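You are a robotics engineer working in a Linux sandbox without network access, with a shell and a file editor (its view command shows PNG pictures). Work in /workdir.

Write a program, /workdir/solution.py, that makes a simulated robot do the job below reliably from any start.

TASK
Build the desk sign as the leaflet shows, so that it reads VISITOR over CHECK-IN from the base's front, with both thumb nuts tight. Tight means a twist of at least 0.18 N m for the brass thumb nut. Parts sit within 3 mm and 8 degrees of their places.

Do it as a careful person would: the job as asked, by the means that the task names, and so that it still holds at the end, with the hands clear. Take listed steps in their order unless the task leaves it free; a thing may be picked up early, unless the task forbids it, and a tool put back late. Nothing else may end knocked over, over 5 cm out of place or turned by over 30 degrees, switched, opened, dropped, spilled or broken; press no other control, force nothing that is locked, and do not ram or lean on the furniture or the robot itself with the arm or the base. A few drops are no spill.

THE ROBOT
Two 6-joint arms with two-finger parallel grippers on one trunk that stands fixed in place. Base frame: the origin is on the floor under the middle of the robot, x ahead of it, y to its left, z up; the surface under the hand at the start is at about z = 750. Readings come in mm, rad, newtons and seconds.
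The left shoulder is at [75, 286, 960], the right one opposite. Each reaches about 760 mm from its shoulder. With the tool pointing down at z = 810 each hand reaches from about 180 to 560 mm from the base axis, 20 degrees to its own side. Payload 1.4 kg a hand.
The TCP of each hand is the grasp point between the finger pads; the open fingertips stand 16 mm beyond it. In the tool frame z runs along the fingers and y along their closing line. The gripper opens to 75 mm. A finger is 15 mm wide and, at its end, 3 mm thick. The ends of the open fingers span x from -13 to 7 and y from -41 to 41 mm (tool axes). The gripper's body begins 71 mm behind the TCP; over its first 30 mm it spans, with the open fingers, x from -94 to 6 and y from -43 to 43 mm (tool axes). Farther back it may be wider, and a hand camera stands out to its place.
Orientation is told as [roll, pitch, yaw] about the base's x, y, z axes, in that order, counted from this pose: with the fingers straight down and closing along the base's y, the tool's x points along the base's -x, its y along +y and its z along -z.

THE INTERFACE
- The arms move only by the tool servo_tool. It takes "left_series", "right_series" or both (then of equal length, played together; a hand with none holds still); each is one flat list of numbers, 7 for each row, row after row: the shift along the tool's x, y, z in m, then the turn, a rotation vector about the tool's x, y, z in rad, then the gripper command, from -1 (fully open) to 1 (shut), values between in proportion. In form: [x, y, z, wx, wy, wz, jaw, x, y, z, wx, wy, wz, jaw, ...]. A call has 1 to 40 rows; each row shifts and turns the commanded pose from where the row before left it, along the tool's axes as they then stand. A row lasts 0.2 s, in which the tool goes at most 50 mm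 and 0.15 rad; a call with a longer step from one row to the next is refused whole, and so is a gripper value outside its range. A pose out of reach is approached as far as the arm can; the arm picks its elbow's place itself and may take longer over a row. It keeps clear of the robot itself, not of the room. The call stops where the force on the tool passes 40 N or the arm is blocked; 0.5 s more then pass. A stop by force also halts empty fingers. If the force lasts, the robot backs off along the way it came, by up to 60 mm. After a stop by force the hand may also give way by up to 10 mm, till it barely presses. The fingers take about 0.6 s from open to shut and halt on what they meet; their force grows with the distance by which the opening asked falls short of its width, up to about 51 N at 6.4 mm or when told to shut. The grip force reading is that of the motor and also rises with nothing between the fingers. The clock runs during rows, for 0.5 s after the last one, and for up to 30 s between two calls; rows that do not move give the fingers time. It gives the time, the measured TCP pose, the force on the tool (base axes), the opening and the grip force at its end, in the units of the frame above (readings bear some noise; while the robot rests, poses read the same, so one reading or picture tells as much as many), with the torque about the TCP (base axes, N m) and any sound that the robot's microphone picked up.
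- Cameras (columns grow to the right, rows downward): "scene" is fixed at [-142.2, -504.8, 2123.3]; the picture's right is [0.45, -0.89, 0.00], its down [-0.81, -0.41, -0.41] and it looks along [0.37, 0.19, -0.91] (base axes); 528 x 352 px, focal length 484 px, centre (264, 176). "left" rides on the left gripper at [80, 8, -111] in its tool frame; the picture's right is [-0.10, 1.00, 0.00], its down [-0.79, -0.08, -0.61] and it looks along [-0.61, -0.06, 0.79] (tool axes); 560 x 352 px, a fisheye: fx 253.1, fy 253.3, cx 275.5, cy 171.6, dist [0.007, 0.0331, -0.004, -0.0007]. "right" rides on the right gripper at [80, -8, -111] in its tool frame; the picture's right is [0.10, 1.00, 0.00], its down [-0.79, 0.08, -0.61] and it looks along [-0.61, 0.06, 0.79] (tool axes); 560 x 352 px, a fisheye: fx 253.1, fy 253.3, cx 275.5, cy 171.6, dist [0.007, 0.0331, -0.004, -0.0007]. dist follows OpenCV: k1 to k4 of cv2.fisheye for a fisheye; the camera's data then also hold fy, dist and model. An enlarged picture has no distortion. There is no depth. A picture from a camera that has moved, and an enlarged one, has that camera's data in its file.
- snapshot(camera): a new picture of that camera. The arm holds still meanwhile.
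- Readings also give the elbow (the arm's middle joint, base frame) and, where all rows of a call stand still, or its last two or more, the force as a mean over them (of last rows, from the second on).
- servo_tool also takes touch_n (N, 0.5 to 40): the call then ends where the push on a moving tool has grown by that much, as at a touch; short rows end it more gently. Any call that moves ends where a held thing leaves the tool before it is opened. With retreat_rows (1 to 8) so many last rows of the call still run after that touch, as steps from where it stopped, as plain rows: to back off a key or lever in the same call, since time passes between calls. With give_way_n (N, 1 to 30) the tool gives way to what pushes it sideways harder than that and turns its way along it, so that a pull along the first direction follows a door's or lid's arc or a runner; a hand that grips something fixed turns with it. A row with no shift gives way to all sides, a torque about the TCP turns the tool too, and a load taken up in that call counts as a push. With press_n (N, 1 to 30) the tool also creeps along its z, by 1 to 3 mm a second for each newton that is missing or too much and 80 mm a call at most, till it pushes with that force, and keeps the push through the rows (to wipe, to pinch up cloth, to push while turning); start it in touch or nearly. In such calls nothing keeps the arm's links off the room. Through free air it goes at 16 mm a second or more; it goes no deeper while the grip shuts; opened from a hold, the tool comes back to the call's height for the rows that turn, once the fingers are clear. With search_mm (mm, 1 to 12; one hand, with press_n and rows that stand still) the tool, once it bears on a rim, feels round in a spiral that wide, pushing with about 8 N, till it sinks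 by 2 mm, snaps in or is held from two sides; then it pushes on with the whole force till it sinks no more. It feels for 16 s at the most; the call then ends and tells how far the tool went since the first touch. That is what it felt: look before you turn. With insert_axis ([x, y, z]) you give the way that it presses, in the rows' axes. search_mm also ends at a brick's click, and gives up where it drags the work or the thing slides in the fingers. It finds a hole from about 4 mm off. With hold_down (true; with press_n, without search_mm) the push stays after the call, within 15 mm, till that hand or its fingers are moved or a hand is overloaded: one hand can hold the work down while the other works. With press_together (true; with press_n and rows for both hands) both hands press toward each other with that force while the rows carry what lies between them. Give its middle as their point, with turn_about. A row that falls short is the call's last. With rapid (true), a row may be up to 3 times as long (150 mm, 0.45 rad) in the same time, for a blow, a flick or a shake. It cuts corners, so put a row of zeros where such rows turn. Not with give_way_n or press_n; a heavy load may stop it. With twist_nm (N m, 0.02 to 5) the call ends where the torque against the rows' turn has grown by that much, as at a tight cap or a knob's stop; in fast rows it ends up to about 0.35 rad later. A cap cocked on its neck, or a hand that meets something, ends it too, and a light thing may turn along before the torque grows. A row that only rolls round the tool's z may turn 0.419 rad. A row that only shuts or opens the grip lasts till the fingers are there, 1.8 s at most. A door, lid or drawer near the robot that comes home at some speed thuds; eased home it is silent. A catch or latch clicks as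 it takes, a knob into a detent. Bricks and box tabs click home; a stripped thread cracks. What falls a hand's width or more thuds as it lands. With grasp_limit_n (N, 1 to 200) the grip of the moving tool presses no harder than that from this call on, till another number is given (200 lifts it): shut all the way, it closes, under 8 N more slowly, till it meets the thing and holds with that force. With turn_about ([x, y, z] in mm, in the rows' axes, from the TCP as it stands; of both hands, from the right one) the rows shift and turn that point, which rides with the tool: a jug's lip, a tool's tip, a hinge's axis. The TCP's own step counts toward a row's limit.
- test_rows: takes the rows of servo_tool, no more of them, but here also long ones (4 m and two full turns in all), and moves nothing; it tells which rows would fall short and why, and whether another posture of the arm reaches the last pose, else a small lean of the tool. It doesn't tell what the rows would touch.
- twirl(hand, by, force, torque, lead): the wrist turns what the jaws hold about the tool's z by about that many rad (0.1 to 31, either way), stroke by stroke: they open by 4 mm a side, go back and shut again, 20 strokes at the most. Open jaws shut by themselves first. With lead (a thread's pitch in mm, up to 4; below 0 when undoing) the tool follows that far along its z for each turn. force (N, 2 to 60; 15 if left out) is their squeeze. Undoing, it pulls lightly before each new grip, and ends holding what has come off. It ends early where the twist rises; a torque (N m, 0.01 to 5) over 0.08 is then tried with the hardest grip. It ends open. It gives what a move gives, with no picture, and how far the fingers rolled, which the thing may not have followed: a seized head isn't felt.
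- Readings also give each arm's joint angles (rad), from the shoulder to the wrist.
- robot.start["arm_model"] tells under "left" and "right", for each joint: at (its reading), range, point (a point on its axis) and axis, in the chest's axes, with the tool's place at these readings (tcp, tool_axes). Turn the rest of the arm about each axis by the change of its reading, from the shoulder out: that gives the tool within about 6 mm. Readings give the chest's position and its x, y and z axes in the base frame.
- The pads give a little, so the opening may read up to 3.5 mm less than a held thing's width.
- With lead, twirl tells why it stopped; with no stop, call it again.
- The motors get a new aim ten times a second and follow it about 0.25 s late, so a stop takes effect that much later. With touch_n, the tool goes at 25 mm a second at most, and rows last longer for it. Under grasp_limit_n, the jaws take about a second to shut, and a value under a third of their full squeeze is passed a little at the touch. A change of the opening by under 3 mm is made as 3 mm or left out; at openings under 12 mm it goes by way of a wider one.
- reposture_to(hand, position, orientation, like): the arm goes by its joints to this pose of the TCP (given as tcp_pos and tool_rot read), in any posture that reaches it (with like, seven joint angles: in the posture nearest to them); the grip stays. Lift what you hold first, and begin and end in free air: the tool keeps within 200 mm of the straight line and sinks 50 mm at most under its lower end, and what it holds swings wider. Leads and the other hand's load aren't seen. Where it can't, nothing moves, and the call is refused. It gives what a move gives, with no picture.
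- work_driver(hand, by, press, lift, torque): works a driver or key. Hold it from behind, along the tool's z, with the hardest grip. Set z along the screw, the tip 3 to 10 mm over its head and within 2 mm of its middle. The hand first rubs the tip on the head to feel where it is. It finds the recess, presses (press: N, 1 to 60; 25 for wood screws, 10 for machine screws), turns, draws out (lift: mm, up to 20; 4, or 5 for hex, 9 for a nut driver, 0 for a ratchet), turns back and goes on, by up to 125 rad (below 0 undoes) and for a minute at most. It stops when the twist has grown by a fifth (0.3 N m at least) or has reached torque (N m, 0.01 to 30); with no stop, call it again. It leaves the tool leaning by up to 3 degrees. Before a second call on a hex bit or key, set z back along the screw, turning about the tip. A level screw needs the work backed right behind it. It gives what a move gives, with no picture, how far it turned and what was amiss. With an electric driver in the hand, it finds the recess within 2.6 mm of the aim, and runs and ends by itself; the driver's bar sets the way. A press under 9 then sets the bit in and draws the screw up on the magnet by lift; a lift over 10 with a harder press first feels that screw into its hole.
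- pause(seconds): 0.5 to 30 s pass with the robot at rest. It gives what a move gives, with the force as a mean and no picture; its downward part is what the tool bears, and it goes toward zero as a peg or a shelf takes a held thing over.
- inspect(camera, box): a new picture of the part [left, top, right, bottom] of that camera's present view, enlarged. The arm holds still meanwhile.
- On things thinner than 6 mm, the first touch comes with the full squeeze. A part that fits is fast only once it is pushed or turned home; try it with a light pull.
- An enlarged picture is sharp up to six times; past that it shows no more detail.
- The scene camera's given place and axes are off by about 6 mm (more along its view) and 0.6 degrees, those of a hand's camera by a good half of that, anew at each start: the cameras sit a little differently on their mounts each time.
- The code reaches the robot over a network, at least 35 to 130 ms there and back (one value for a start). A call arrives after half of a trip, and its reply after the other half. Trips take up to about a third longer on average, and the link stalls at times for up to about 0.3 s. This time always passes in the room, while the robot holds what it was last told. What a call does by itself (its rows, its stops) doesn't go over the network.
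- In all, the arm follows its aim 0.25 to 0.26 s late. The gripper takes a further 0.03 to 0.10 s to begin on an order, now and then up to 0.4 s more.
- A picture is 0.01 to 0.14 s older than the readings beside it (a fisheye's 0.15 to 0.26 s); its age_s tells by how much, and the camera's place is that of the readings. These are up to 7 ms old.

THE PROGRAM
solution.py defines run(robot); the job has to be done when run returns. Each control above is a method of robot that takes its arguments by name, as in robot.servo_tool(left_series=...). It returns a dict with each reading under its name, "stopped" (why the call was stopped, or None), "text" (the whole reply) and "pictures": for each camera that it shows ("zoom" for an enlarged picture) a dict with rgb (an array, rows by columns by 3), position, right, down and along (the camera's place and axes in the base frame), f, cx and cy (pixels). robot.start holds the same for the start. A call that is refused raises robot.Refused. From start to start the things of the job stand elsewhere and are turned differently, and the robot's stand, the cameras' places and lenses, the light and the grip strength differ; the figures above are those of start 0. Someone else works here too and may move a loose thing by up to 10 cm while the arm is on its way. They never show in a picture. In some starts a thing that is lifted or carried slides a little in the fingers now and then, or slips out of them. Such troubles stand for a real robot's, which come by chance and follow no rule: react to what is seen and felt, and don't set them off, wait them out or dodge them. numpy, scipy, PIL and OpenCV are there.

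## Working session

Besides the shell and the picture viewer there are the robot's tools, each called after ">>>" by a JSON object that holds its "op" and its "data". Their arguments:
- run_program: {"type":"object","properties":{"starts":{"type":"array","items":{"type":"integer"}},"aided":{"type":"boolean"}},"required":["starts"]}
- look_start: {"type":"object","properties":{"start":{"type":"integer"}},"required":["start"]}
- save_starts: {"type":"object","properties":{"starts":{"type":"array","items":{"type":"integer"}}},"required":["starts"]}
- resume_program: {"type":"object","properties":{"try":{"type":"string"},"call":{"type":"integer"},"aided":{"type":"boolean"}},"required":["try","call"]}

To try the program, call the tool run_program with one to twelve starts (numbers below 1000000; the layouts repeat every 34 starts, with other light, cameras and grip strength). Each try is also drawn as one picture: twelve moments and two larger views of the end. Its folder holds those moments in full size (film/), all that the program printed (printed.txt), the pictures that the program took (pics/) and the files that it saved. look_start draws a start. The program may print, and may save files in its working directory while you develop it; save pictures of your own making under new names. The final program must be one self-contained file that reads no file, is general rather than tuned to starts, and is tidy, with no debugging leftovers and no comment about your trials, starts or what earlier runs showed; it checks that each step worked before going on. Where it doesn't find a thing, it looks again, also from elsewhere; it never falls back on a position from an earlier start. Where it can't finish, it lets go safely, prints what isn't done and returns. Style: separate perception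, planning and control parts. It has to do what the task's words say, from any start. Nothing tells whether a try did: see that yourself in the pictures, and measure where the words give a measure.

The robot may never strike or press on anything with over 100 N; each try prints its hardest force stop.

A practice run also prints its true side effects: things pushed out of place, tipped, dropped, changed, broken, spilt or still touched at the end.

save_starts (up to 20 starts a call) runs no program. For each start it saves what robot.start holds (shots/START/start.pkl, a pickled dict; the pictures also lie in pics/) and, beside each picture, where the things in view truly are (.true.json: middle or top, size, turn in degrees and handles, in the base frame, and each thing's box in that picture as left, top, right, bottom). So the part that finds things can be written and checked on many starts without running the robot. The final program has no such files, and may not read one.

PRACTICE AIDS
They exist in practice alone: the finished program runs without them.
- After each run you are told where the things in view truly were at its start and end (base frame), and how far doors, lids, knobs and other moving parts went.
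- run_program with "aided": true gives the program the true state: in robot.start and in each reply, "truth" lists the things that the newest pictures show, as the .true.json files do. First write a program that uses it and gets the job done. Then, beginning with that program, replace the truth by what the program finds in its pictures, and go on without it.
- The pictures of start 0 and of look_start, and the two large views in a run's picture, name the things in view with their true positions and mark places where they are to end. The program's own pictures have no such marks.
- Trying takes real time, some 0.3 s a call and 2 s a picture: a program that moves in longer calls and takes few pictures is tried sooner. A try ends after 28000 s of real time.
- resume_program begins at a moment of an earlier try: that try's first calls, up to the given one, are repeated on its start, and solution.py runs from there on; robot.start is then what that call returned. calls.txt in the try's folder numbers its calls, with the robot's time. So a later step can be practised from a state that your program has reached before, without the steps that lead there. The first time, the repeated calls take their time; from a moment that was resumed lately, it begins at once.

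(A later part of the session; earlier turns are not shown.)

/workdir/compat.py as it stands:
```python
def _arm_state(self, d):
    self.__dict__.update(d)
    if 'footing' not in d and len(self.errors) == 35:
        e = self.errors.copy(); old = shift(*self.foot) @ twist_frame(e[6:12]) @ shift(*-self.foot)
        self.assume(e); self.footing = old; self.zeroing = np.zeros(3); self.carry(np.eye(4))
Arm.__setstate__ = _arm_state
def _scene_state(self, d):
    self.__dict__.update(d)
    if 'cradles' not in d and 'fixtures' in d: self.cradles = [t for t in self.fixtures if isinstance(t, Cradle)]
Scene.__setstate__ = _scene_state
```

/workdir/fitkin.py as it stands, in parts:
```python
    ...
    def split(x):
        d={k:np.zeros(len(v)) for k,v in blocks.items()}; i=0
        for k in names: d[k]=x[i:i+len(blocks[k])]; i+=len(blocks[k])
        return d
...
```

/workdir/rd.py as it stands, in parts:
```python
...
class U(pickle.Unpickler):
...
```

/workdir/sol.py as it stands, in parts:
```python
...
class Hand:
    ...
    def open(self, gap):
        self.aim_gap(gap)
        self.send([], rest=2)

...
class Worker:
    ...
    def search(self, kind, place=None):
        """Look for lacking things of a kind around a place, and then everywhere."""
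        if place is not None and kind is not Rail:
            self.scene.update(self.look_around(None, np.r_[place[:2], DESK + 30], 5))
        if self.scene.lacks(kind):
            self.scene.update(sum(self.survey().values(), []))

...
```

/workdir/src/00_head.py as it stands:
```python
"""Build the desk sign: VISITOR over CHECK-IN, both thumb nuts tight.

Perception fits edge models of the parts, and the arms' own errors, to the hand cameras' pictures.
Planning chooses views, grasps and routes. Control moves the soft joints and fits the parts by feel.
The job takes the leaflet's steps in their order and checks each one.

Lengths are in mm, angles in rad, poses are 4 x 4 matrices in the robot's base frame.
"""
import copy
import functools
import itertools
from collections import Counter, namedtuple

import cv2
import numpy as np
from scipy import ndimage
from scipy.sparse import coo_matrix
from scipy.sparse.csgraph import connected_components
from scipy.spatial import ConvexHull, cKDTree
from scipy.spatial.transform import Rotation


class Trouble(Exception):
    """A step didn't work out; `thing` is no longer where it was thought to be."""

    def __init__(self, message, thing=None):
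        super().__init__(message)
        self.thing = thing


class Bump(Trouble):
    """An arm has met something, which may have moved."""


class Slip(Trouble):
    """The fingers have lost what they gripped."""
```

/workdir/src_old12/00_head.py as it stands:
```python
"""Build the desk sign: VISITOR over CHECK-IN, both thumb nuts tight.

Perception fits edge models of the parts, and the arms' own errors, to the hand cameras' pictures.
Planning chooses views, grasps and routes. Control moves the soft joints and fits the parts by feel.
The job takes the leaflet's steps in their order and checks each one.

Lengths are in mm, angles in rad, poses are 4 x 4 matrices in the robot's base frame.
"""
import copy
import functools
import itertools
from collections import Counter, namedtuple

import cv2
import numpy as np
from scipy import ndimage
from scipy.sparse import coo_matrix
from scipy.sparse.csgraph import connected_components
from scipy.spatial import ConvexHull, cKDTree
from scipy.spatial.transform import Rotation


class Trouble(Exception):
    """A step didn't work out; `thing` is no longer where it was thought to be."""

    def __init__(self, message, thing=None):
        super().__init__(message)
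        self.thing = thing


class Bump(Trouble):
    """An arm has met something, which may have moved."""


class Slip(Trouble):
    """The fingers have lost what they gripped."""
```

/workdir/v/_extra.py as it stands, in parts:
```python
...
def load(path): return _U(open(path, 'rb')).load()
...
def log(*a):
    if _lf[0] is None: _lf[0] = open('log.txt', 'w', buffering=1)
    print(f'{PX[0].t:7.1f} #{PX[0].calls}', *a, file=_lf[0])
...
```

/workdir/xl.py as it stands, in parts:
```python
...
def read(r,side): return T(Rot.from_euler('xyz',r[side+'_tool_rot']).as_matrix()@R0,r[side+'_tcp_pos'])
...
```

```bash
cd /workdir && cat src/90_worker.py
```

```text
# ======================================================================================
# Control: both hands at the desk
# ======================================================================================

class Worker:
    """Looks around and moves things. One hand works at a time; the other is parked."""

    DRAG_FORCE = 6.0

    def __init__(self, robot):
        self.hands = {side: Hand(robot, side) for side in ("right", "left")}
        self.arms = [hand.arm for hand in self.hands.values()]
        self.active, self.scene, self.lookouts = self.hands["right"], None, {}
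        self.doubtful, self.stuck_with, self.surveys, self.tried = [], None, 0, Tried([], [])

    def park(self, hand):
        self._go(hand, read_posture(hand.arm, PARKED[hand.side]))

    def _go(self, hand, posture):
        gaps = {hand.gap, (1 - hand.jaw) / 2 * MAX_GAP} if hand.held is None else {hand.gap}
        points, route = np.concatenate([gripper_points(gap) for gap in set(map(round, gaps))]), [posture]
        if hand.held is not None:
            points = np.r_[points, load_points(hand.held, hand.grip)]
        if self.scene is not None:
            route = plan_route(hand.arm, hand.joints, posture, points, Obstacles(self.scene.things(hand.held)))
        if route is None:
            raise Trouble(f"the {hand.side} arm finds no way")
        hand.follow(route, 0.6 * FAST if isinstance(hand.held, Rail) else FAST)

    def travel(self, hand, posture):
        if hand is not self.active:
            self.park(self.active)
            self.active = hand
        self._go(hand, posture)

    def reach(self, hand, tool):
        self.travel(hand, hand.posture_for(tool))
        hand.trim(tool, 5.0, 2)

    def survey(self):
        """Pictures of the whole desk, by arm."""
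        pictures = {hand.arm: [] for hand in self.hands.values()}
        for hand in (self.hands["left"], self.hands["right"]):
            hand.aim_gap(MAX_GAP)
            for posture in survey_postures(hand.arm, self.surveys):
                self.travel(hand, posture)
                pictures[hand.arm].append(hand.look())
        self.surveys += 1
        return pictures

    def get_bearings(self):
        """Find all things, and with their help the arms' errors."""
        surveys = self.survey()
        for hand in self.hands.values():
            hand.arm.assume(Arm.TYPICAL)
            hand.white = balance_white(surveys[hand.arm])
            for picture in surveys[hand.arm]:
                picture.white = hand.white
                picture.update()
        self.scene = Scene(surveys)
        for hand in self.hands.values():
            hand.lens.update()
            self.lookouts[hand] = Lookouts(hand.arm, hand.lens, self.scene.base)
        for kind in PART_COUNTS:
            self.search(kind)

    def look_at(self, targets):
        """Go where most of the targets can be seen; gives the hand and the targets in view."""
        def choice(hand):
            score, posture, shown = self.lookouts[hand].choose(targets, self.scene, hand.joints)
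            return score - 2 * (hand is not self.active), hand, posture, shown

        if not targets:
            return self.active, []
        _, hand, posture, shown = max(map(choice, self.hands.values()), key=lambda found: found[0])
        if shown:
            hand.aim_gap(MAX_GAP)
            self.travel(hand, posture)
        return hand, shown

    def look_around(self, thing, place, count, size=None):
        """Pictures of a place from several sides; with a size, enlarged ones of that much."""
        pictures = []
        for _ in range(count):
            hand, shown = self.look_at([spot_target(thing, place, 6.0, [p.eye for p in pictures])])
            if shown:
                pictures.append(hand.zoom(place + box_corners([-size] * 3, [size] * 3)) if size else hand.look())
        return pictures

    def search(self, kind, place=None):
        """Look for lacking things of a kind around a place, and then everywhere."""
        if place is not None and kind is not Rail:
            self.scene.update(self.look_around(None, np.r_[place[:2], DESK + 30], 5))
        if self.scene.lacks(kind):
            self.scene.update(sum(self.survey().values(), []))

    def study(self, thing):
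        """Find out from close pictures how a tile or nut lies."""
        pictures = self.look_around(thing, thing.place, 3, thing.radius + 6)
        fit, found = fit_at(type(thing), pictures, thing.place, self.scene.things(thing), wobble=UNSURE)
        if fit < 0.5:
            raise Trouble(f"{thing.name} can't be made out", thing)
        thing.pose = found.pose_like(thing.pose)
        thing.pose = grounded(thing)

    def read_letters(self, tiles):
        """Read the letters of these tiles, as far as their faces can be seen."""
        used = {tile: [] for tile in tiles}
        while True:
            hand, shown = self.look_at([face_target(tile, eyes) for tile, eyes in used.items()
                                        if tile.letter is None and len(eyes) < 4])
            if not shown:
                return
            for tile, *_ in shown:
                picture = hand.zoom(tile.corners)
                used[tile].append(picture.eye)
                letter, upside_down = read_face(tile, picture, self.scene.things(tile))
                if letter == "" or (letter and upside_down):
                    tile.pose = tile.pose @ HALF_TURNS[letter == ""]
                tile.letter = letter or None

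    def approach(self, hand, thing, grasp):
        """Bring the fingers to a thing, after making sure that it is still there; gives their pose."""
        def hover():
            tool = thing.pose @ grasp.entry
            hand.aim_gap(grasp.gap)
            self.reach(hand, backed(tool, leeway(hand.arm, tool, backed, APPROACHES)))

        self.tried.takings.append(thing.pose @ grasp.entry)
        hover()
        self.doubtful.append(thing)
        if not self.scene.confirm(thing, [hand.zoom(thing.corners, 90) if isinstance(thing, Nut) else hand.look()]):
            if not self.scene.confirm(thing, self.look_around(thing, thing.place, 2, thing.radius + 6)):
                raise Trouble(f"{thing.name} is not where it was")
            hover()
        tool = thing.pose @ grasp.entry
        if any(hand.arm.joints_for(backed(tool, back), margin=0.01) is None for back in (0, 30)):
            self.tried.takings.pop()
            self.trust(thing)
            raise Trouble(f"{thing.name} lies a little out of this grasp's reach")
        hand.line(backed(tool, 30))
        hand.trim(backed(tool, 30), 3.0, 2)
        hand.line(tool)
        if hand.trim(tool, 1.2) > 6:
            raise Trouble(f"the fingers don't get at {thing.name}")
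        return tool

    def pick(self, hand, thing, grasp):
        """Take a thing up, and see how it sits in the hand."""
        tool = self.approach(hand, thing, grasp)
        hand.take(thing, grasp)
        if self.scene.on_posts(thing):
            return Mounting(hand, self.scene).lift_off()
        hand.lift()
        try:
            hand.find_held(self.scene.things(thing))
        except Trouble:
            if hand.holds:
                hand.line(tool, pace=6)
                hand.release()
            raise

    def drag(self, thing):
        """Draw a thing into the open with the fingertips pressed on it, if there is a way."""
        if found := plan_drag(self.scene, thing, self.arms):
            arm, touch, way = found
            hand = self.hands[arm.side]
            tool = raised(self.approach(hand, thing, touch), -TOUCH_LIFT)
            hand.push([(shift(*step) @ tool, -self.DRAG_FORCE * UP) for step in np.linspace(0 * way, way, 6)],
                      (0, 0, 16))
            thing.pose = shift(*way) @ thing.pose
            hand.release()

    def set_down(self, hand, plan, stage=None):
        """Leave the held thing on the desk."""
        thing = hand.held
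        for _ in range(3):
            stage = stage or plan.stage_for(hand.arm, hand.grasp)
            tool = stage.release @ hand.grasp.tool
            self.tried.leavings.append(tool)
            self.reach(hand, raised(tool, leeway(hand.arm, tool, raised, LIFTS) or LIFTS[0]))
            hand.measure([self.scene.stand])
            tool = stage.release @ hand.grasp.tool
            if np.isfinite(grasp_cost(hand.arm, raised(tool, 3), hand.grasp, plan.obstacles, 0.0)):
                break
            stage = None
        else:
            raise Trouble(f"{thing.name} can't be set down")
        hand.line(raised(tool, 4), pace=10)
        hand.trim(raised(tool, 4), 1.5, 1)
        hand.push([(raised(tool, -2), NO_FORCE)], hand.grip[:3, 3], 3)
        thing.pose = stage.rest
        hand.release()
        self.trust(thing)

    def lay_down(self, hand):
        """Leave the held thing on the bare desk, however it then comes to lie."""
        thing, grasp = hand.held, hand.grasp
        points = np.r_[gripper_points(grasp.gap), load_points(thing, hand.grip)]
        obstacles = Obstacles(self.scene.things(thing))
        axes = grasp.tool[:3, :3] if isinstance(thing, Rail) else FINGERS_DOWN
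        for (_, spot), yaw in itertools.product(free_spots(self.scene, thing, ()), np.arange(0, 360, 30) * DEG):
            tool = frame(rot_z(yaw) @ axes, spot)
            tool = raised(tool, DESK + 8 - transform(tool, points)[:, 2].min())
            clear = obstacles.clearance(transform(tool, points)) > 7
            if clear and np.isfinite(grasp_cost(hand.arm, tool, grasp, obstacles)):
                self.reach(hand, raised(tool, leeway(hand.arm, tool, raised, LIFTS)))
                hand.line(raised(tool, -7), pace=4)
                thing.pose = hand.tool @ hand.grip
                return hand.release()
        raise Trouble(f"there is no place for {thing.name}")

    def trust(self, thing):
        """A thing that was handled is where it is thought to be."""
        self.doubtful = [other for other in self.doubtful if other is not thing]

    def handle(self, thing, goal=None, direct=True, shunned=()):
        """Take a thing up, and leave it at a stage unless the grasp suits the goal. Gives
        whether it could be taken at all."""
        missed = not thing.confirmed and any(thing.distance(tool[:3, 3]) < 20 for tool in self.tried.takings)
        if isinstance(thing, Nut) or (isinstance(thing, Tile) and (missed or not settled(thing.pose)[1])):
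            self.study(thing)
        plan = Transfer(self.scene, thing, self.arms, self.tried, goal, shunned)
        found = plan.first_hold(direct)
        if found is None:
            return False
        arm, grasp, alias, stage = found
        hand, thing.pose = self.hands[arm.side], thing.pose @ alias
        self.pick(hand, thing, grasp)
        if stage is not None:
            self.set_down(hand, plan, stage)
        return True

    def advance(self, thing, goal=None, direct=True):
        """Handle a thing, or else a neighbour that hinders the hand; or else drag it."""
        if not (self.handle(thing, goal, direct)
                or any(self.handle(other, shunned=[thing]) for other in self.scene.neighbours(thing))):
            self.tried = Tried([], [])
            self.drag(thing)
            raise Trouble(f"there is no way to take {thing.name}", thing)

    def fetch(self, thing, goal):
        """Get a thing into a grasp that suits a goal; gives the hand that holds it."""
        for other in self.scene.in_the_way():
            if other is not thing and not self.scene.on_posts(other):
                self.advance(other)
        for _ in range(6):
            self.advance(thing, goal)
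            if self.active.held is thing:
                return self.active
        raise Trouble(f"{thing.name} doesn't get into a suitable grasp", thing)

    def free_hand(self):
        """After a trouble: put down what is still held, unless it is on the posts, where it can
        stay, and get the hand clear."""
        hand, thing = self.active, self.active.held
        if thing is not None:
            thing.pose = hand.tool @ hand.grip
        if not hand.holds or self.scene.on_posts(thing):
            hand.release()
            hand.anchor()
        elif self.stuck_with is thing:
            self.lay_down(hand)
        else:
            self.stuck_with = thing
            hand.relax()
            hand.lift()
            hand.anchor()
            self.set_down(hand, Transfer(self.scene, thing, [], self.tried))
        self.stuck_with = None

    def recover(self):
        """Get the hand clear and find again what may have moved."""
        self.free_hand()
        while self.doubtful:
            thing = self.doubtful[-1]
            if thing is self.scene.base:
                self.scene.find_sign(sum(self.survey().values(), []))
            else:
                self.scene.forget(thing)
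                self.search(type(thing), thing.place)
            self.trust(thing)
```

```bash
cd /workdir && sed -n 551,552p runs/047_start289/log.txt; ls runs/047_start289/pics | awk -F_ '$1>=860 && $1<=945' | grep png; sed -n 872,945p runs/047_start289/calls.txt | cut -c1-200
```

```text
 1964.3 #922   REPLY t: 1964.3 | left_tcp_pos: [196.8, 520.6, 992.7] | left_tool_rot: [0.014, -0.018, 0.977] | left_wrist_force: [-0.1, 0.1, -0.3] | left_mean force: [-0.05, -0.1, -0.16] | left_moment: [-0.02, 0.02, 0.02] | left_finger_gap: 30.4 | left_grasp_force: 0.1 | left_joint angles: [-1.004, 0.103, 0.0, 1.663, 1.356, 1.585, -0.0
 1966.3 #923   REPLY t: 1966.3 | left_tcp_pos: [196.8, 520.6, 992.7] | left_tool_rot: [0.014, -0.018, 0.977] | left_wrist_force: [-0.4, 0.1, 0.4] | left_mean force: [0.33, 0.35, -0.18] | left_moment: [-0.02, 0.0, 0.02] | left_finger_gap: 30.4 | left_grasp_force: 0.0 | left_joint angles: [-1.004, 0.103, 0.0, 1.663, 1.356, 1.585, -0.024]
917_zoom.png
919_zoom.png
921_zoom.png
923_zoom.png
927_zoom.png
935_zoom.png
938_zoom.png
872 1858.2 s inspect
873 1864.1 s servo_tool
874 1865.5 s servo_tool
875 1865.6 s inspect
876 1868.5 s servo_tool
877 1870.1 s servo_tool
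878 1871.9 s servo_tool
879 1873.4 s servo_tool
880 1875.6 s servo_tool
881 1877.6 s servo_tool
882 1881.8 s servo_tool
883 1882.6 s servo_tool
884 1884.0 s servo_tool
885 1888.4 s servo_tool
886 1890.0 s servo_tool
887 1890.0 s inspect
888 1892.5 s servo_tool
889 1894.1 s servo_tool
890 1895.9 s servo_tool
891 1897.7 s servo_tool
892 1899.7 s servo_tool
893 1901.8 s servo_tool
894 1905.8 s servo_tool
895 1906.6 s servo_tool
896 1908.0 s servo_tool
897 1912.0 s servo_tool
898 1913.6 s servo_tool
899 1913.7 s inspect
900 1916.4 s servo_tool
901 1918.2 s servo_tool
902 1919.7 s servo_tool
903 1921.5 s servo_tool
904 1923.3 s servo_tool
905 1925.3 s servo_tool
906 1927.5 s servo_tool
907 1931.7 s servo_tool
908 1932.7 s servo_tool
909 1934.0 s servo_tool
910 1938.0 s servo_tool
911 1939.6 s servo_tool
912 1939.7 s inspect
913 1943.1 s servo_tool
914 1944.9 s servo_tool
915 1946.5 s servo_tool
916 1948.3 s servo_tool
917 1950.5 s servo_tool
918 1952.2 s servo_tool
919 1960.9 s servo_tool
920 1962.3 s servo_tool
921 1963.2 s servo_tool
922 1964.3 s servo_tool
923 1966.3 s servo_tool
924 1973.9 s servo_tool
925 1974.0 s snapshot
926 1977.4 s servo_tool
927 1978.4 s servo_tool
928 1979.2 s servo_tool
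929 1981.3 s servo_tool
930 1984.3 s servo_tool
931 1986.9 s servo_tool
932 1989.5 s servo_tool
933 1992.7 s servo_tool
934 1995.5 s servo_tool
935 1998.1 s servo_tool
936 2001.1 s servo_tool
937 2002.1 s servo_tool
938 2003.0 s servo_tool
939 2011.7 s servo_tool
940 2015.4 s servo_tool
941 2016.3 s servo_tool
942 2017.4 s servo_tool
943 2020.2 s servo_tool
944 2022.0 s servo_tool
945 2039.5 s servo_tool
```

```bash
cd /workdir && ls runs/047_start289/pics | grep png | awk -F_ '{print $1+0, $0}' | sort -n | awk '{print $2}' | tr '\n' ' ' | cut -c1-200; echo; ls runs/047_start289/pics | wc -l; cat devlog.py; cat jb.py
```

```text
000_left.png 000_right.png 000_scene.png 004_left.png 006_left.png 009_left.png 011_left.png 014_left.png 016_left.png 019_left.png 021_left.png 024_left.png 028_right.png 030_right.png 033_right.png 

1154
# ---- dev logging (appended after devx)
import traceback, json, zlib
LOG = []
class Proxy:
    def __init__(s, robot, calls=0):
        s._r, s.calls, s.t, s.start, s.Refused = robot, calls, robot.start['t'], robot.start, robot.Refused
    def __getattr__(s, n):
        f = getattr(s._r, n)
        def g(**k):
            s.calls += 1
            r = f(**k); s.t = r.get('t', s.t) or s.t
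            if r.get('stopped') or re.search('thud|click|crack|sound|hear|short', r['text']): log('  REPLY', r['text'][:300].replace('\n', ' | '))
            return r
        return g
PX = [None]
_lf = [None]
def log(*a):
    if _lf[0] is None: _lf[0] = open('log.txt', 'w', buffering=1)
    print(f'{PX[0].t:7.1f} #{PX[0].calls}', *a, file=_lf[0])
def nm(t): return f"{type(t).__name__}{getattr(t,'letter','') or ''}@{t.place.round().astype(int)}"
def pz(p): return f"{p[:3,3].round(1)} z{p[2,:3].round(2)} yaw{heading(p[:3,0] if abs(p[2,0])<.8 else p[:3,2])/DEG:.0f}"
def gs(g): return f"w{g.width:.0f} z{np.round(g.tool[:3,2],2)} tip{transform(g.tool,(0,0,16)).round()} c{g.cost:.1f}" + (' SKEW' if g.entry is not g.tool else '')
def wrap(owner, name, before=None, after=None):
    f = owner[name] if isinstance(owner, dict) else getattr(owner, name)
    def g(*a, **k):
        c = before(*a, **k) if before else None
        r = f(*a, **k)
        if after: after(r, c, *a, **k)
        return r
    g.__name__ = name
    owner.__setitem__(name, g) if isinstance(owner, dict) else setattr(owner, name, g)
def dbg(p, things, tag):
    k = 2 if p.distortion is not None else 1
    im = cv2.resize((255 * (p.rgb[..., ::-1] / 255.)**.75).astype('u1'), None, fx=k, fy=k, interpolation=cv2.INTER_CUBIC)
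    for t in things:
        e = t.outline(transform(inverse(t.pose), p.eye))
        for uv in p.project(transform(t.pose, e.points)):
            if np.abs(uv).max() < 2000: cv2.circle(im, tuple(int(round(v * 16)) for v in (uv + .5) * k - .5), 12, (0, 255, 0), -1, cv2.LINE_AA, 4)
    cv2.putText(im, f'#{PX[0].calls} {tag}', (5, 15), 0, .5, (0, 255, 255))
    cv2.imwrite(f'd{PX[0].calls:04d}_{tag.split()[0]}.jpg', im)
_ti = Trouble.__init__
def _tinit(s, m, thing=None):
    _ti(s, m, thing); log('TROUBLE', m, thing and nm(thing), '<', ' '.join(f.name for f in traceback.extract_stack()[-9:-1][::-1] if f.name != 'g'))
Trouble.__init__ = _tinit
FIT = [0]
wrap(globals(), 'refine', None, lambda r, c, *a, **k: FIT.__setitem__(0, r))
def _conf(self, thing, pictures):
    before = thing.pose; keep('confirm', self, thing, *pictures)
    r = _conf0(self, thing, pictures)
    d = deg6(difference(before, thing.pose)); log(f'  confirm {nm(thing)} fit {FIT[0]:.2f}', d.round(1), 'OK' if r else 'NOT THERE', len(pictures))
    if pictures and (FIT[0] < .7 or np.abs(d).max() > 3 or not r): dbg(pictures[0], [thing], 'confirm')
    return r
_conf0 = Scene.confirm; Scene.confirm = _conf
def keep(tag, *things):
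    for p in things:
        if isinstance(p, Picture): p.masks = {}
    import io; b = io.BytesIO(); _P(b).dump(things); open(f'k{PX[0].calls:04d}_{tag}.pkl', 'wb').write(b.getvalue())
def _fih(thing, grip, picture, others):
    keep('hand', thing, grip, picture, others)
    try:
        r = _fih0(thing, grip, picture, others); fit = agreement([picture.sight(thing, 1, others)]); d = deg6(difference(grip, r))
        log(f'  in hand fit {fit:.2f} (tool axes)', d.round(1))
        if fit < .7 or np.abs(d).max() > 3: dbg(picture, [thing], 'hand')
        return r
    except Trouble:
        dbg(picture, [thing], 'hand'); raise
_fih0 = find_in_hand; find_in_hand = _fih
NREF = [0]
wrap(globals(), 'refine', lambda *a, **k: NREF.__setitem__(0, NREF[0] + 1))
def _seen(r, c, self, thing, host, picture, **w): log(f'  as_seen fit {FIT[0]:.2f} guide {NREF[0]-c}', deg6(difference(thing.pose, r)).round(1)[2:])
wrap(Scene, 'expected', lambda *a, **k: NREF[0], _seen)
def _rise(r, c, self, thing, point, host, picture):
    keep('rise', self, thing, point, host, picture)
    log(f'  rise {nm(thing)} {r:.1f} fit {FIT[0]:.2f}')
    if abs(r) > 1.5 or FIT[0] < .6 or not isinstance(thing, Tile): dbg(picture, [thing, host], 'rise')
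wrap(Scene, 'rise', None, _rise)
def _sits(r, c, self, thing, host, picture):
    log(f'  sits {nm(thing)} {r} {OFF[0]}')
    if not r: keep('sits', self, thing, host, picture); dbg(picture, [thing, host], 'sits')
OFF = [0]
wrap(globals(), 'letter_offset', None, lambda r, *a: OFF.__setitem__(0, r))
wrap(Scene, 'sits', None, _sits)
wrap(Scene, 'find_sign', lambda s, p: (keep('sign', s, *p), s.base.pose)[1], lambda r, c, s, p: log(' SIGN', deg6(difference(c, s.base.pose)).round(1)))
wrap(Worker, 'lay_down', lambda s, h: log(' LAY DOWN'))
wrap(globals(), 'read_face', None, lambda r, c, tile, picture, others: log('  read', nm(tile), r))
wrap(Worker, 'study', lambda s, t: t.pose, lambda r, c, s, t: log('  study', nm(t), pz(c), '->', pz(t.pose), f'fit {FIT[0]:.2f}'))
wrap(Worker, 'pick', lambda s, h, t, g: log(' pick', h.side, nm(t), pz(t.pose), gs(g)), lambda r, c, s, h, t, g: log(f'  held gap {h.gap}'))
wrap(Worker, 'set_down', None, lambda r, c, s, h, p, st=None: log(' set down', nm(p.thing), pz(p.thing.pose)))
wrap(Worker, 'search', lambda s, k, p=None: log(' search', k.__name__, p), lambda r, c, s, *a: log(' now', [nm(t) for t in s.scene.loose]))
wrap(Scene, 'update', lambda s, p: keep('update', s, *p))
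wrap(globals(), 'fit_at', lambda k, p, s, o, plain=False, wobble=None: keep('study', k, s, o, *p) if len(p) < 4 and p and p[0].distortion is None else None, lambda r, *a, **k: FIT.__setitem__(0, r[0]))
wrap(Hand, 'trim', None, lambda r, c, h, g, *a: log(f'   trim {r:.1f}', a) if r > max(1.5, a[0] if a else 0) else None)
wrap(Worker, 'survey', lambda s: log(' survey'))
wrap(Worker, 'get_bearings', None, lambda r, c, s: log('scene', '\n   '.join(f'{type(t).__name__} {pz(t.pose)}' for t in s.scene.things())))
wrap(Seating, 'push', None, lambda r, c, s, *a, **k: log('  seat', a[-1][2], 'W' * (len(a[-1]) > 3), s.felt().round(1)))
wrap(Seating, 'touch_down', None, lambda r, c, s: log('  touched', s.felt().round(1), 'side', s.slot.side))
wrap(Mounting, 'push', None, lambda r, c, s, *a, **k: log('  mount', s.felt().ravel().round(1), 'gap', s.hand.gap))
wrap(Threading, 'push', None, lambda r, c, s, *a: log('  thread', s.felt().round(1), 'gap', s.hand.gap, 'M', s.hand.twist, len(a[1])))
wrap(Screwing, 'turn', None, lambda r, c, s, y: log(f'  turn {s.yaw/DEG:.1f} (aim {y[-1]/DEG:.1f}) M {s.hand.twist} gap {s.hand.gap} at', (s.hand.tool[:3, 3] - s.tip).round(1)))
wrap(Screwing, 'tighten', lambda s: log(' tighten', np.round(s.friction, 2)), lambda r, c, s: log(' tight', r))
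def save(job, path):
    robots = [h.__dict__.pop('robot') for h in job.hands.values()]
    readings = [h.reading for h in job.hands.values()]
    for h in job.hands.values(): h.reading = {k: v for k, v in h.reading.items() if k != 'pictures'}; h.lens.masks = {}
    steps = job.__dict__.pop('steps')
    rgbs = [h.lens.rgb for h in job.hands.values()]
    for h in job.hands.values(): h.lens.rgb = np.zeros_like(h.lens.rgb)
    import io; b = io.BytesIO(); _P(b).dump(job); open(path, 'wb').write(zlib.compress(b.getvalue(), 1))
    job.steps = steps
    for h, r, d, rgb in zip(job.hands.values(), robots, readings, rgbs): h.robot, h.reading, h.lens.rgb = r, d, rgb
def restore(path, robot):
    import io; job = _U(io.BytesIO(zlib.decompress(open(path, 'rb').read()))).load()
    for h in job.hands.values(): h.robot = robot
    keep = dict(job.__dict__); wi = Worker.__init__; Worker.__init__ = lambda s, r: None
    Job.__init__(job, robot); Worker.__init__ = wi; job.__dict__.update(keep); job.__dict__.setdefault('stuck_with', None); job.__dict__.setdefault('tried', Tried([], []))
    return job
def _step(name):
    def before(s, *a):
        log('STEP', name, *a); save(s, f'job{PX[0].calls:04d}.pkl')
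    wrap(Job, name, before)
    f = getattr(Job, name)
    def g(*a):
        try: return f(*a)
        except Trouble: raise
        except Exception: log('ERROR', traceback.format_exc()); print(traceback.format_exc()[-400:]); raise
    setattr(Job, name, g)
for _name in ('clear_site', 'put_tile', 'put_rail', 'start_nut', 'tighten_nut', 'recover'): _step(_name)
def begin(robot, resume=None):
    PX[0] = Proxy(robot, int(re.search(r'job(\d+)', resume).group(1)) if resume else 0)
    return restore(resume, PX[0]) if resume else Job(PX[0])
def _drag(r, c, scene, t, *a):
    log(' DRAG', nm(t), pz(t.pose), r and (r[0].side, (t.pose @ r[1].tool)[:3, 2].round(2), r[2].round()))
wrap(globals(), 'plan_drag', None, _drag)
from rd import *
import zlib, io
def jload(path):
    job=U(io.BytesIO(zlib.decompress(open(path,'rb').read()))).load(); return job
```

```bash
cd /workdir && cat > q65.py <<'E'
import sys, io
from rd import *
run=sys.argv[1]
ims=[]
for n in sys.argv[2:]:
    thing, grip, picture, others = U(open(f'runs/{run}/k{int(n):04d}_hand.pkl','rb')).load()
    print(n, picture.rgb.shape, grip.round(2)[:3].tolist())
    im=(255*(picture.rgb[...,::-1]/255.)**.7).astype('u1')
    ims.append(cv2.resize(im,(600,600)))
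rows=[np.hstack(ims[i:i+2]) for i in range(0,len(ims),2)]
cv2.imwrite('v/a.png',np.vstack(rows))
E
python q65.py 047_start289 875 887 899 912
```

```text
875 (560, 560, 3) [[-1.0, 0.0, -0.0, 0.14], [0.0, 1.0, 0.0, 0.0], [0.0, 0.0, -1.0, 16.47]]
887 (560, 560, 3) [[-1.0, 0.0, 0.01, -0.12], [0.0, 1.0, -0.0, -0.35], [-0.01, -0.0, -1.0, 15.38]]
899 (560, 560, 3) [[-1.0, 0.0, 0.02, 0.35], [0.0, 1.0, -0.0, -0.43], [-0.02, -0.0, -1.0, 14.63]]
912 (560, 560, 3) [[-1.0, -0.0, 0.04, 0.26], [0.0, 1.0, 0.0, -0.44], [-0.04, 0.0, -1.0, 14.6]]
```

View /workdir/v/a.png

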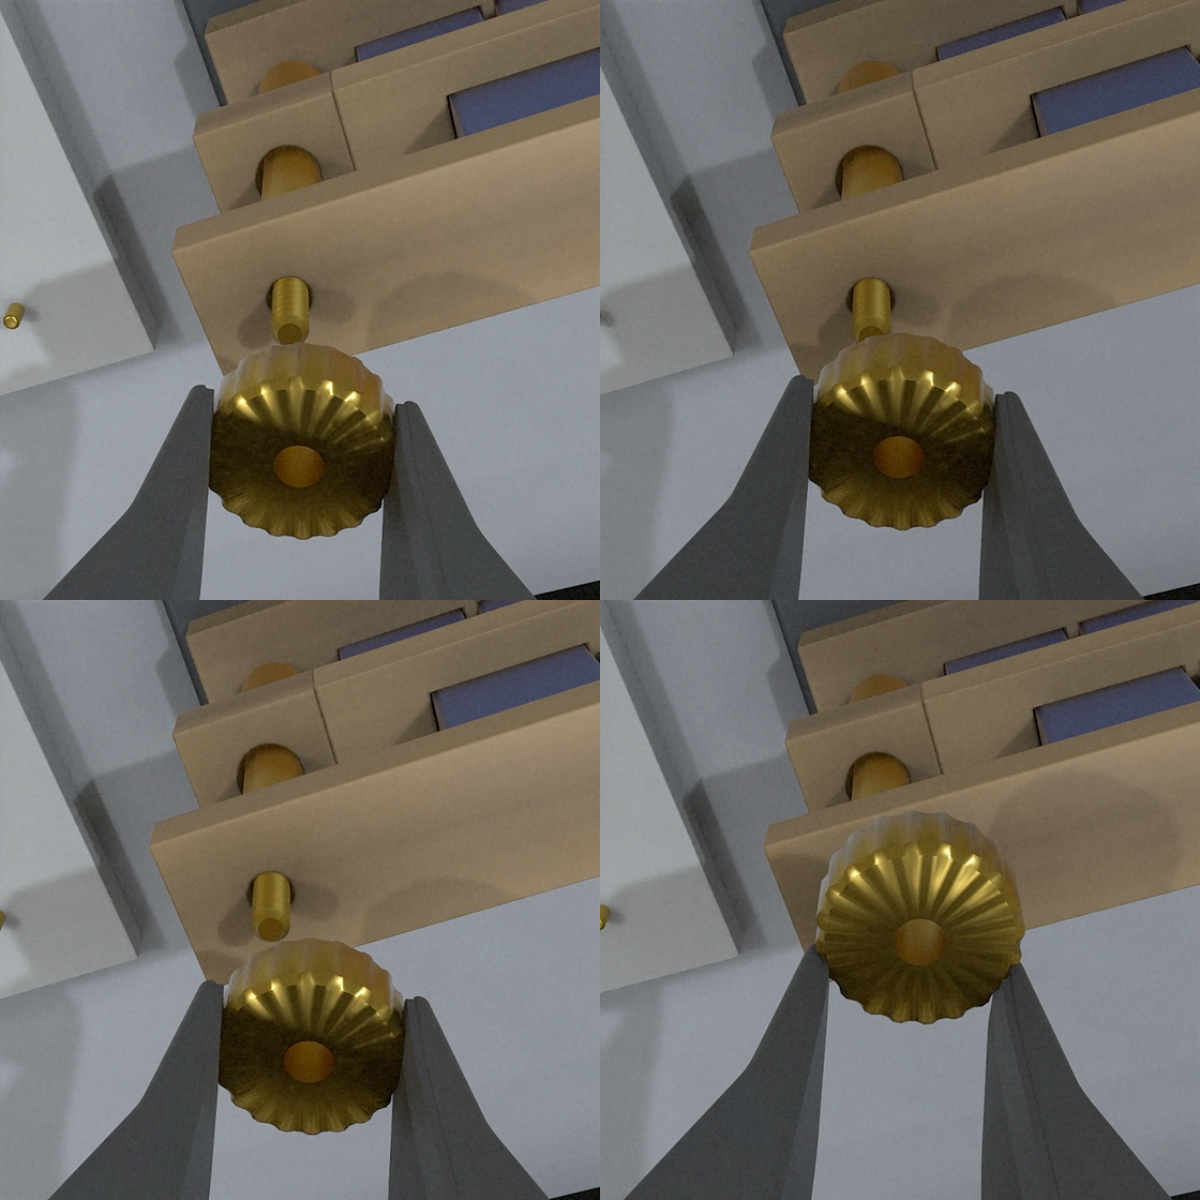

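```bash
cd /workdir && python - <<'E'
import glob,re
import numpy as np
rows=[]
for f in sorted(glob.glob('runs/04[0-7]_start*/log.txt')):
    L=open(f).read().split('\n')
    att=[];cur=[]
    for l in L:
        if 'STEP' in l and att:
            rows.append((f.split('/')[1],att));att=[]
        m=re.search(r'thread \[(.*)\] gap (\S+) M (\S+) (\d+)',l)
        if m:
            cur.append([float(x) for x in m.group(1).split()])
            if int(m.group(4))>1: att.append(cur);cur=[]
print(len(rows))
ok=np.array([r[1][-1] for r in rows if len(r[1][-1])==3])
print('success felt mean',ok.mean(0).round(1).tolist(),'sd',ok.std(0).round(1).tolist())
print(np.sort(ok[:,2,2]))
for n,att in rows:
    if len(att)>1: print(n,*[str(a) for a in att],sep='\n    ')
E
grep -n "NUT_\|POST_" src/30_shapes.py src/00_head.py src/70_plan.py src/75_grasps.py | head -30
```

```text
160
success felt mean [[0.1, -0.3, -2.3], [0.1, -0.3, -3.7], [0.7, 0.8, -6.7]] sd [[0.9, 0.7, 3.3], [0.9, 0.7, 3.7], [1.2, 1.3, 1.6]]
[-9.3 -9.  -8.7 -8.6 -8.6 -8.6 -8.5 -8.4 -8.4 -8.4 -8.3 -8.3 -8.3 -8.3
 -8.2 -8.2 -8.2 -8.2 -8.1 -8.1 -8.  -8.  -7.9 -7.8 -7.8 -7.8 -7.8 -7.7
 -7.7 -7.7 -7.7 -7.7 -7.6 -7.6 -7.6 -7.6 -7.6 -7.6 -7.6 -7.6 -7.6 -7.6
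 -7.5 -7.5 -7.5 -7.5 -7.4 -7.4 -7.4 -7.4 -7.4 -7.4 -7.4 -7.4 -7.3 -7.3
 -7.3 -7.3 -7.2 -7.2 -7.2 -7.2 -7.2 -7.2 -7.1 -7.1 -7.1 -7.1 -7.1 -7.1
 -7.1 -7.1 -7.1 -7.1 -7.  -7.  -7.  -7.  -7.  -6.9 -6.9 -6.9 -6.9 -6.9
 -6.9 -6.9 -6.9 -6.9 -6.9 -6.9 -6.8 -6.8 -6.8 -6.8 -6.8 -6.8 -6.7 -6.7
 -6.7 -6.7 -6.7 -6.7 -6.7 -6.7 -6.7 -6.6 -6.6 -6.6 -6.6 -6.6 -6.5 -6.5
 -6.5 -6.4 -6.4 -6.4 -6.4 -6.4 -6.3 -6.3 -6.3 -6.3 -6.2 -6.2 -6.1 -6.1
 -6.1 -6.  -6.  -5.9 -5.9 -5.9 -5.9 -5.8 -5.7 -5.6 -5.6 -5.6 -5.6 -5.5
 -5.5 -5.4 -5.3 -4.7 -4.7 -4.6 -4.4 -4.3 -4.3 -4.3 -4.2 -4.1 -4.  -3.8
 -3.6 -3.3 -3.  -1.8  0.4  4.1]
040_start74
    [[0.3, -0.2, 1.7], [0.4, 0.0, 1.3], [1.5, -0.4, -2.8]]
    [[-0.7, 0.1, 1.4], [-0.6, 0.3, 1.0], [2.5, -0.6, -4.1]]
041_start69
    [[-0.9, 0.5, 1.2], [-0.9, 0.5, 0.8], [1.5, 1.6, 0.5]]
    [[-0.6, 1.2, -2.2], [0.2, 1.8, -6.3], [-0.7, 0.0, -6.8]]
041_start96
    [[1.2, 0.3, 1.1], [1.1, -0.4, 0.7], [1.7, -0.5, -2.9]]
    [[0.1, -1.0, -6.2], [0.3, -0.9, -6.5], [2.2, 1.8, -6.9]]
042_start112
    [[0.1, 0.6, 1.2], [0.4, 0.3, 0.8], [0.2, -1.3, 2.7]]
    [[0.1, 0.6, 2.0], [-0.1, 0.9, 1.4], [0.5, 0.5, -6.1]]
042_start46
    [[1.0, -0.5, 2.6], [1.1, -0.1, 2.2], [0.4, 3.0, 3.0]]
    [[-0.0, 0.7, 2.1], [-0.0, 0.7, 1.6], [2.1, 0.2, -2.3]]
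    [[0.6, 0.5, 2.5], [0.6, 0.9, 2.0], [1.5, -0.3, -2.4]]
    [[-0.8, 0.2, 2.3], [-0.5, 0.7, 1.8], [0.9, 0.3, -1.8]]
043_start146
    [[-0.6, 0.2, 0.8], [-0.2, 0.1, 0.5], [1.2, 0.8, 2.1]]
    [[-1.6, -0.7, 0.5], [-1.4, -0.6, 0.0], [-1.9, 3.3, 0.2]]
    [[-0.6, 0.5, 0.9], [-0.9, 0.8, 0.4], [2.3, 2.7, 0.4]]
    [[-2.3, -1.4, 0.9], [-2.8, -0.8, 0.5], [1.5, 3.0, 0.4]]
046_start236
    [[1.4, -0.5, 2.9], [0.9, 1.0, 2.3], [-1.9, 5.1, -4.6]]
    [[-0.1, 0.0, -4.8], [-0.0, -0.2, -5.4], [-0.8, 1.2, -5.9]]
046_start257
    [[0.1, -0.1, 2.1], [0.1, 0.2, 2.0], [1.6, 2.7, -1.5]]
    [[2.2, 0.2, -6.0], [2.4, -0.1, -6.2], [0.6, -0.2, -7.6]]
047_start253
    [[0.3, -0.8, 2.9], [0.3, -0.9, 2.4], [-0.7, 3.8, 3.4]]
    [[0.5, -0.6, 3.5], [0.5, -0.7, 2.9], [1.5, 6.3, 4.1]]
047_start289
    [[0.9, 0.6, 2.8], [0.9, 0.8, 2.5], [0.7, 0.3, -2.7]]
    [[2.2, -0.6, -4.6], [2.2, -0.4, -5.0], [1.0, 3.0, -5.6]]
047_start289
    [[0.1, 0.4, 3.1], [0.1, 0.5, 2.6], [1.3, 2.4, 2.2]]
    [[-0.2, 0.6, 3.4], [0.2, 0.4, 2.8], [-0.2, 2.3, 3.2]]
    [[-0.1, 1.1, 3.5], [-0.1, 1.3, 3.0], [1.3, 3.0, 2.8]]
    [[-1.0, -0.6, -4.2], [-2.0, -2.5, -7.5], [-1.7, 0.3, -7.7]]
047_start299
    [[-0.9, 0.6, 2.2], [-0.3, -0.4, 1.5], [-0.6, 0.0, -1.9]]
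    [[-0.6, 0.5, -3.8], [-0.2, 0.6, -4.1], [-0.5, 1.4, -4.7]]
047_start300
    [[1.0, 0.6, 1.7], [1.1, 0.6, 1.3], [1.3, -0.3, -2.6]]
    [[0.2, -0.1, 2.6], [0.2, -0.2, 2.2], [1.6, 0.3, -2.9]]
    [[0.8, -2.1, -4.1], [0.9, -1.7, -4.5], [3.6, 3.1, -4.7]]
047_start301
    [[0.7, 0.5, 2.0], [0.6, -0.0, 1.6], [1.8, -0.2, -0.2]]
    [[1.7, -1.5, -6.0], [1.9, -1.2, -6.1], [3.0, 0.2, -7.1]]
src/30_shapes.py:11:HALF_LENGTH, POST_Y = 168.0, 152.0
src/30_shapes.py:13:POST_STEPS = ((8.5, 63.5), (6.0, 119.5), (3.0, 143.5))
src/30_shapes.py:14:POST_TIP = POST_STEPS[-1][1]
src/30_shapes.py:15:NUT_HEAD, NUT_COLLAR, NUT_SEAT = (12.7, -3.0, 8.0), (8.0, -8.0, -3.0), 137.5
src/30_shapes.py:145:    solids = (Solid.cylinder(*NUT_HEAD), Solid.cylinder(*NUT_COLLAR))
src/30_shapes.py:158:        for radius, bottom, top in (NUT_HEAD, NUT_COLLAR):
src/30_shapes.py:169:                 for height in (NUT_HEAD[2], NUT_COLLAR[1]) if unit(eye - height * UP)[2] * np.sign(height) > 0.25]
src/30_shapes.py:224:    posts = [(0.0, -POST_Y), (0.0, POST_Y)]
src/30_shapes.py:228:                for post in posts for radius, top in POST_STEPS))
src/30_shapes.py:229:    bulk = (*solids, *(Solid.cylinder(6, BASE_TOP, POST_TIP, post) for post in posts))
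src/30_shapes.py:237:            for radius, top in POST_STEPS:
src/30_shapes.py:246:    solids = (Solid.box((-14, -HALF_LENGTH, BASE_TOP), (14, HALF_LENGTH, POST_TIP + 3)),)
src/30_shapes.py:259:        self.seat = POST_STEPS[0 if slotted else 1][1]
src/75_grasps.py:57:        return Grasp(grasp_frame(np.array([0, 1, 0]), approach, 2.5 * UP + beyond * approach), 2 * NUT_HEAD[0], cost)
src/75_grasps.py:64:            grasps.append(Grasp(tool, NUT_HEAD[2] - NUT_COLLAR[1], cost + 3))
src/75_grasps.py:416:NUT_HOVER, STARTING_HEIGHTS, TURNING_HEIGHTS = 18.0, (-3, 11), (-6, 0)
src/75_grasps.py:459:    tools = [base.pose @ shift(0, 0, height) @ grasp.tool for height in (rail.seat, POST_TIP + 15)]
src/75_grasps.py:483:    return next((yaws[k:] for k, yaw in enumerate(yaws) if can_hold(arm, tip, tool, [NUT_HOVER + 8], yaw)), yaws[:0])
```

```bash
cd /workdir && cat src/60_scene.py
```

```text
# ======================================================================================
# Perception: the scene
# ======================================================================================

PART_COUNTS = {Tile: len(LOWER_ROW + UPPER_ROW), Nut: 2, Rail: 2}
ON_SPOT = np.r_[1e-5, 1e-5, 1 * DEG, 3.0, 3.0, 1.0]


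class Scene:
    """What is on the desk: the base, other things that stay, loose parts and built-in parts."""

    def __init__(self, surveys):
        """Fit the arms and all things to the pictures of both arms, the leading arm's first."""
        fingers, bases = zip(*(calibrate_arm(arm, pictures) for arm, pictures in surveys.items()))
        if None in bases:
            raise Trouble("the base is not seen")
        self.base, self.loose, self.built = bases[0], [], []
        for arm, base in zip(surveys, bases):
            arm.carry(self.base.pose @ inverse(base.pose))
        pictures = sum(surveys.values(), [])
        for picture in pictures:
            picture.update()
        self.trays = find_trays(pictures)
        self.fixtures = [*self.trays, *filter(None, [find_leaflet(pictures, self.base)])]
        self.loose += find_rails(pictures, self.base)
        self.loose += find_loose(Tile, pictures, self.things())
        fitted = [self.base, *self.loose]
        for reach in (3, 2):
            sightings = sight_all(pictures, fitted, reach, self.fixtures)
            adjust([*fingers, *sightings], {thing: resting(thing) for thing in fitted}, list(surveys))
        self.loose = [t for t in self.loose if agreement([s for s in sightings if s.thing is t]) > 0.4]
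        if self.lacks(Rail):
            self.loose = self.all_loose(Tile) + max(find_rails(pictures, self.base), self.all_loose(Rail), key=len)
        if self.lacks(Tile):
            self.loose += find_loose(Tile, pictures, self.things(), least=0.45)
        self.loose += find_loose(Nut, pictures, self.things())
        for tile in self.all_loose(Tile):
            guess_face(tile, pictures, self.things(tile))
        self.stand = Stand(np.eye(4))
        refine(self.stand, pictures, [], (20, 10, 5, 3), ON_LEVEL, 1500)
        self.extent = ConvexHull(np.concatenate(
            [thing.corners for thing in [self.base, *self.trays, *self.loose]])[:, :2]).equations
        self.cradles = [self._cradle_under(rail) for rail in self.all_loose(Rail)]
        self.fixtures += [self.stand, *self.cradles]

    def _cradle_under(self, rail):
        yaw = np.arctan(np.tan(heading(rail.pose[:3, 0])))
        return Cradle(frame(rot_z(yaw), (*rail.place[:2], DESK)) @ shift(Cradle.lanes[not rail.slotted], 0, 0))

    def things(self, *without):
        return [t for t in [self.base, *self.fixtures, *self.loose, *self.built] if t not in without]

    def all_loose(self, kind):
        return [thing for thing in self.loose if isinstance(thing, kind)]

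    def lacks(self, kind):
        return sum(isinstance(thing, kind) for thing in self.things()) < PART_COUNTS[kind]

    def in_the_way(self):
        """The loose things that lie where the sign is being built."""
        room = Solid.box((-36, -HALF_LENGTH - 2, BASE_TOP - 2), (36, HALF_LENGTH + 2, POST_TIP))
        return [t for t in self.loose if room.distance(transform(inverse(self.base.pose), t.corners)).min() < 0]

    def on_posts(self, thing):
        """Whether a post passes through a thing."""
        axes = np.array([(*post, height) for post in Base.posts for height in np.arange(BASE_TOP, POST_TIP + 1, 2)])
        return not isinstance(thing, Tile) and thing.distance(transform(self.base.pose, axes)).min() < 0

    def neighbours(self, thing):
        """The loose tiles and nuts near a thing, the nearest first."""
        near = [t for t in self.loose if t is not thing and not isinstance(t, Rail) and thing.distance(t.place) < 110]
        return sorted(near, key=lambda other: thing.distance(other.place))

    def forget(self, thing):
        self.loose = [t for t in self.loose if t is not thing]
        self.built = [t for t in self.built if t is not thing]

    def loosen(self, thing):
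        self.forget(thing)
        self.loose.append(thing)

    def build_in(self, thing, pose):
        self.forget(thing)
        self.built.append(thing)
        thing.pose = pose

    def gone(self, pictures, views):
        """The loose things whose colour is missing where they should be."""
        def is_gone(thing):
            core = transform(thing.pose, thing.core)
            count, share = poll(pictures, thing.colour, core, 400.0, self.things(thing))
            return count.mean() >= 0.8 * views and share[count > 0].mean() < 0.55

        return [thing for thing in self.loose if is_gone(thing)]

    def update(self, pictures):
        """Forget what is gone, and find what is lacking."""
        for thing in self.gone(pictures, 2):
            self.forget(thing)
        for slotted in {True, False} - {thing.slotted for thing in self.things() if isinstance(thing, Rail)}:
            arguments = Rail(None, slotted), pictures, self.base, self.things()
            self.loose += find_on_posts(*arguments) or find_stray_rail(*arguments)
        for tile in self._find_new(Tile, pictures):
            guess_face(tile, pictures, self.things())
            self.loose.append(tile)
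        if self.lacks(Nut):
            self.loose += find_on_posts(Nut(None), pictures, self.base, self.things())
            self.loose += self._find_new(Nut, pictures)

    def _find_new(self, kind, pictures):
        """The tiles, or the nuts, that lie on the desk or on the sign and aren't known yet."""
        def is_borne(thing):
            return (thing.corners[:, 2].min() < DESK + 35
                    or any(part.distance(thing.place) < thing.radius for part in [self.base, *self.built]))

        heights = LOW_SPOTS + HIGH_SPOTS if self.built else LOW_SPOTS
        found = find_loose(kind, pictures, self.things(), least=0.45, wobble=UNSURE, heights=heights)
        for thing in found:
            thing.pose = grounded(thing)
        return list(filter(is_borne, found))

    def find_sign(self, pictures):
        """Find the base anew; what is built on it goes along."""
        sign = [self.base, *self.built]
        places = [inverse(self.base.pose) @ thing.pose for thing in sign]

        def move_to(pose):
            for thing, place in zip(sign, places):
                thing.pose = pose @ place

        def fit_from(pose):
            for reach in (14, 8, 4, 2):
                move_to(pose)
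                fit, pose = refine(self.base, pictures, self.built, [reach], ON_LEVEL, 650), self.base.pose
            return fit, pose

        starts = [base.pose for base in (self.base, find_base(pictures)) if base is not None]
        move_to(max(map(fit_from, starts), key=lambda result: result[0])[1])

    def confirm(self, thing, pictures):
        """Whether close pictures show a loose thing about where it was; if so, correct its place."""
        yaw_shows = np.hypot(*thing.pose[:2, 2]) if isinstance(thing, Nut) else 1.0
        seen, spread = copy.copy(thing), np.r_[1e-5, 1e-5, 1e-5 + 6 * DEG * yaw_shows, 9.0, 9.0, 0.5]
        fit = refine(seen, pictures, self.things(thing), (7, 4, 2), spread, wobble=UNSURE)
        turn, move = np.linalg.norm(difference(thing.pose, seen.pose).reshape(2, 3), axis=1)
        if fit < 0.5 or turn > 12 * DEG or move > 10:
            return False
        thing.pose, thing.confirmed = seen.pose, True
        return True

    def expected(self, thing, host, picture, suspect=None):
        """The pose that a part of the sign should have for the camera that took this picture. The
        host tells it; if too little of that shows, the base or a rail other than the suspect one."""
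        guides = [part for part in [*self.built[::-1], self.base] if isinstance(part, (Base, Rail))]
        for guide in dict.fromkeys(part for part in [host, *guides] if part is not suspect):
            seen = copy.copy(guide)
            if refine(seen, [picture], self.things(guide), (4, 2, 1), ON_SPOT) > 0.3:
                return seen.pose @ inverse(guide.pose) @ thing.pose
        raise Trouble("the sign is not seen where it should be", self.base)

    def as_seen(self, host, picture):
        """A copy of the base or of a built-in rail, placed as it lies for that camera."""
        seen = copy.copy(host)
        seen.pose = self.expected(host, host, picture)
        return seen

    def sits(self, tile, host, picture):
        """Whether a built-in tile shows its letter at the right place; None if it can't be seen."""
        offset = letter_offset(tile.letter, self.expected(tile, host, picture), picture, self.things(tile))
        return None if offset is None else bool(np.all(np.abs(offset) <= (2.5, 5.0)))

    def rise(self, thing, point, host, picture):
        """How far a point of a built-in part is seen over its place; inf if the part isn't there."""
        seen = copy.copy(thing)
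        seen.pose = expected = self.expected(thing, host, picture, suspect=thing)
        lever = max(np.linalg.norm(point), 60.0)
        spread = np.r_[2.0 / lever, 1 * DEG, 0.5 / lever, 0.5, 2.0, 3.0]
        fit = refine(seen, [picture], self.things(thing), (6, 3, 1.5), spread)
        return (transform(seen.pose, point) - transform(expected, point))[2] if fit > 0.4 else np.inf


def find_in_hand(thing, grip, picture, others):
    """Where a held thing is in the tool's frame. It may have slid along the pads; the farther,
    the better that has to explain the picture."""
    def fit_from(slide, reaches, scale):
        thing.pose = picture.tool @ twist_frame(slide) @ grip
        turn, aside = thing.slack
        spread = np.r_[turn, scale * DEG, turn, scale, aside, scale]
        fit = refine(thing, [picture], others, reaches, spread_along(picture.tool, spread))
        change = difference(picture.tool @ grip, thing.pose)
        turned, moved = np.linalg.norm(change[:3]) / DEG, np.linalg.norm(change[3:])
        return fit - thing.steadiness * (turned + moved) - 0.025 * scale, fit, thing.pose

    found = [fit_from(np.zeros(6), (3, 2, 1), 1.0)]
    if found[0][1] < 0.7:
        found += [fit_from(np.array([0, turn * DEG, 0, x, 0, z]), (6, 3, 2, 1), 3.0)
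                  for turn in (0, -15, 15) for x, z in ((0, 0), (-6, 0), (6, 0), (0, -6), (0, 6), (0, 12))]
    _, fit, thing.pose = max(found, key=lambda result: result[0])
    if fit < 0.35:
        raise Trouble(f"{thing.name} is not seen in the hand")
    return inverse(picture.tool) @ thing.pose
```

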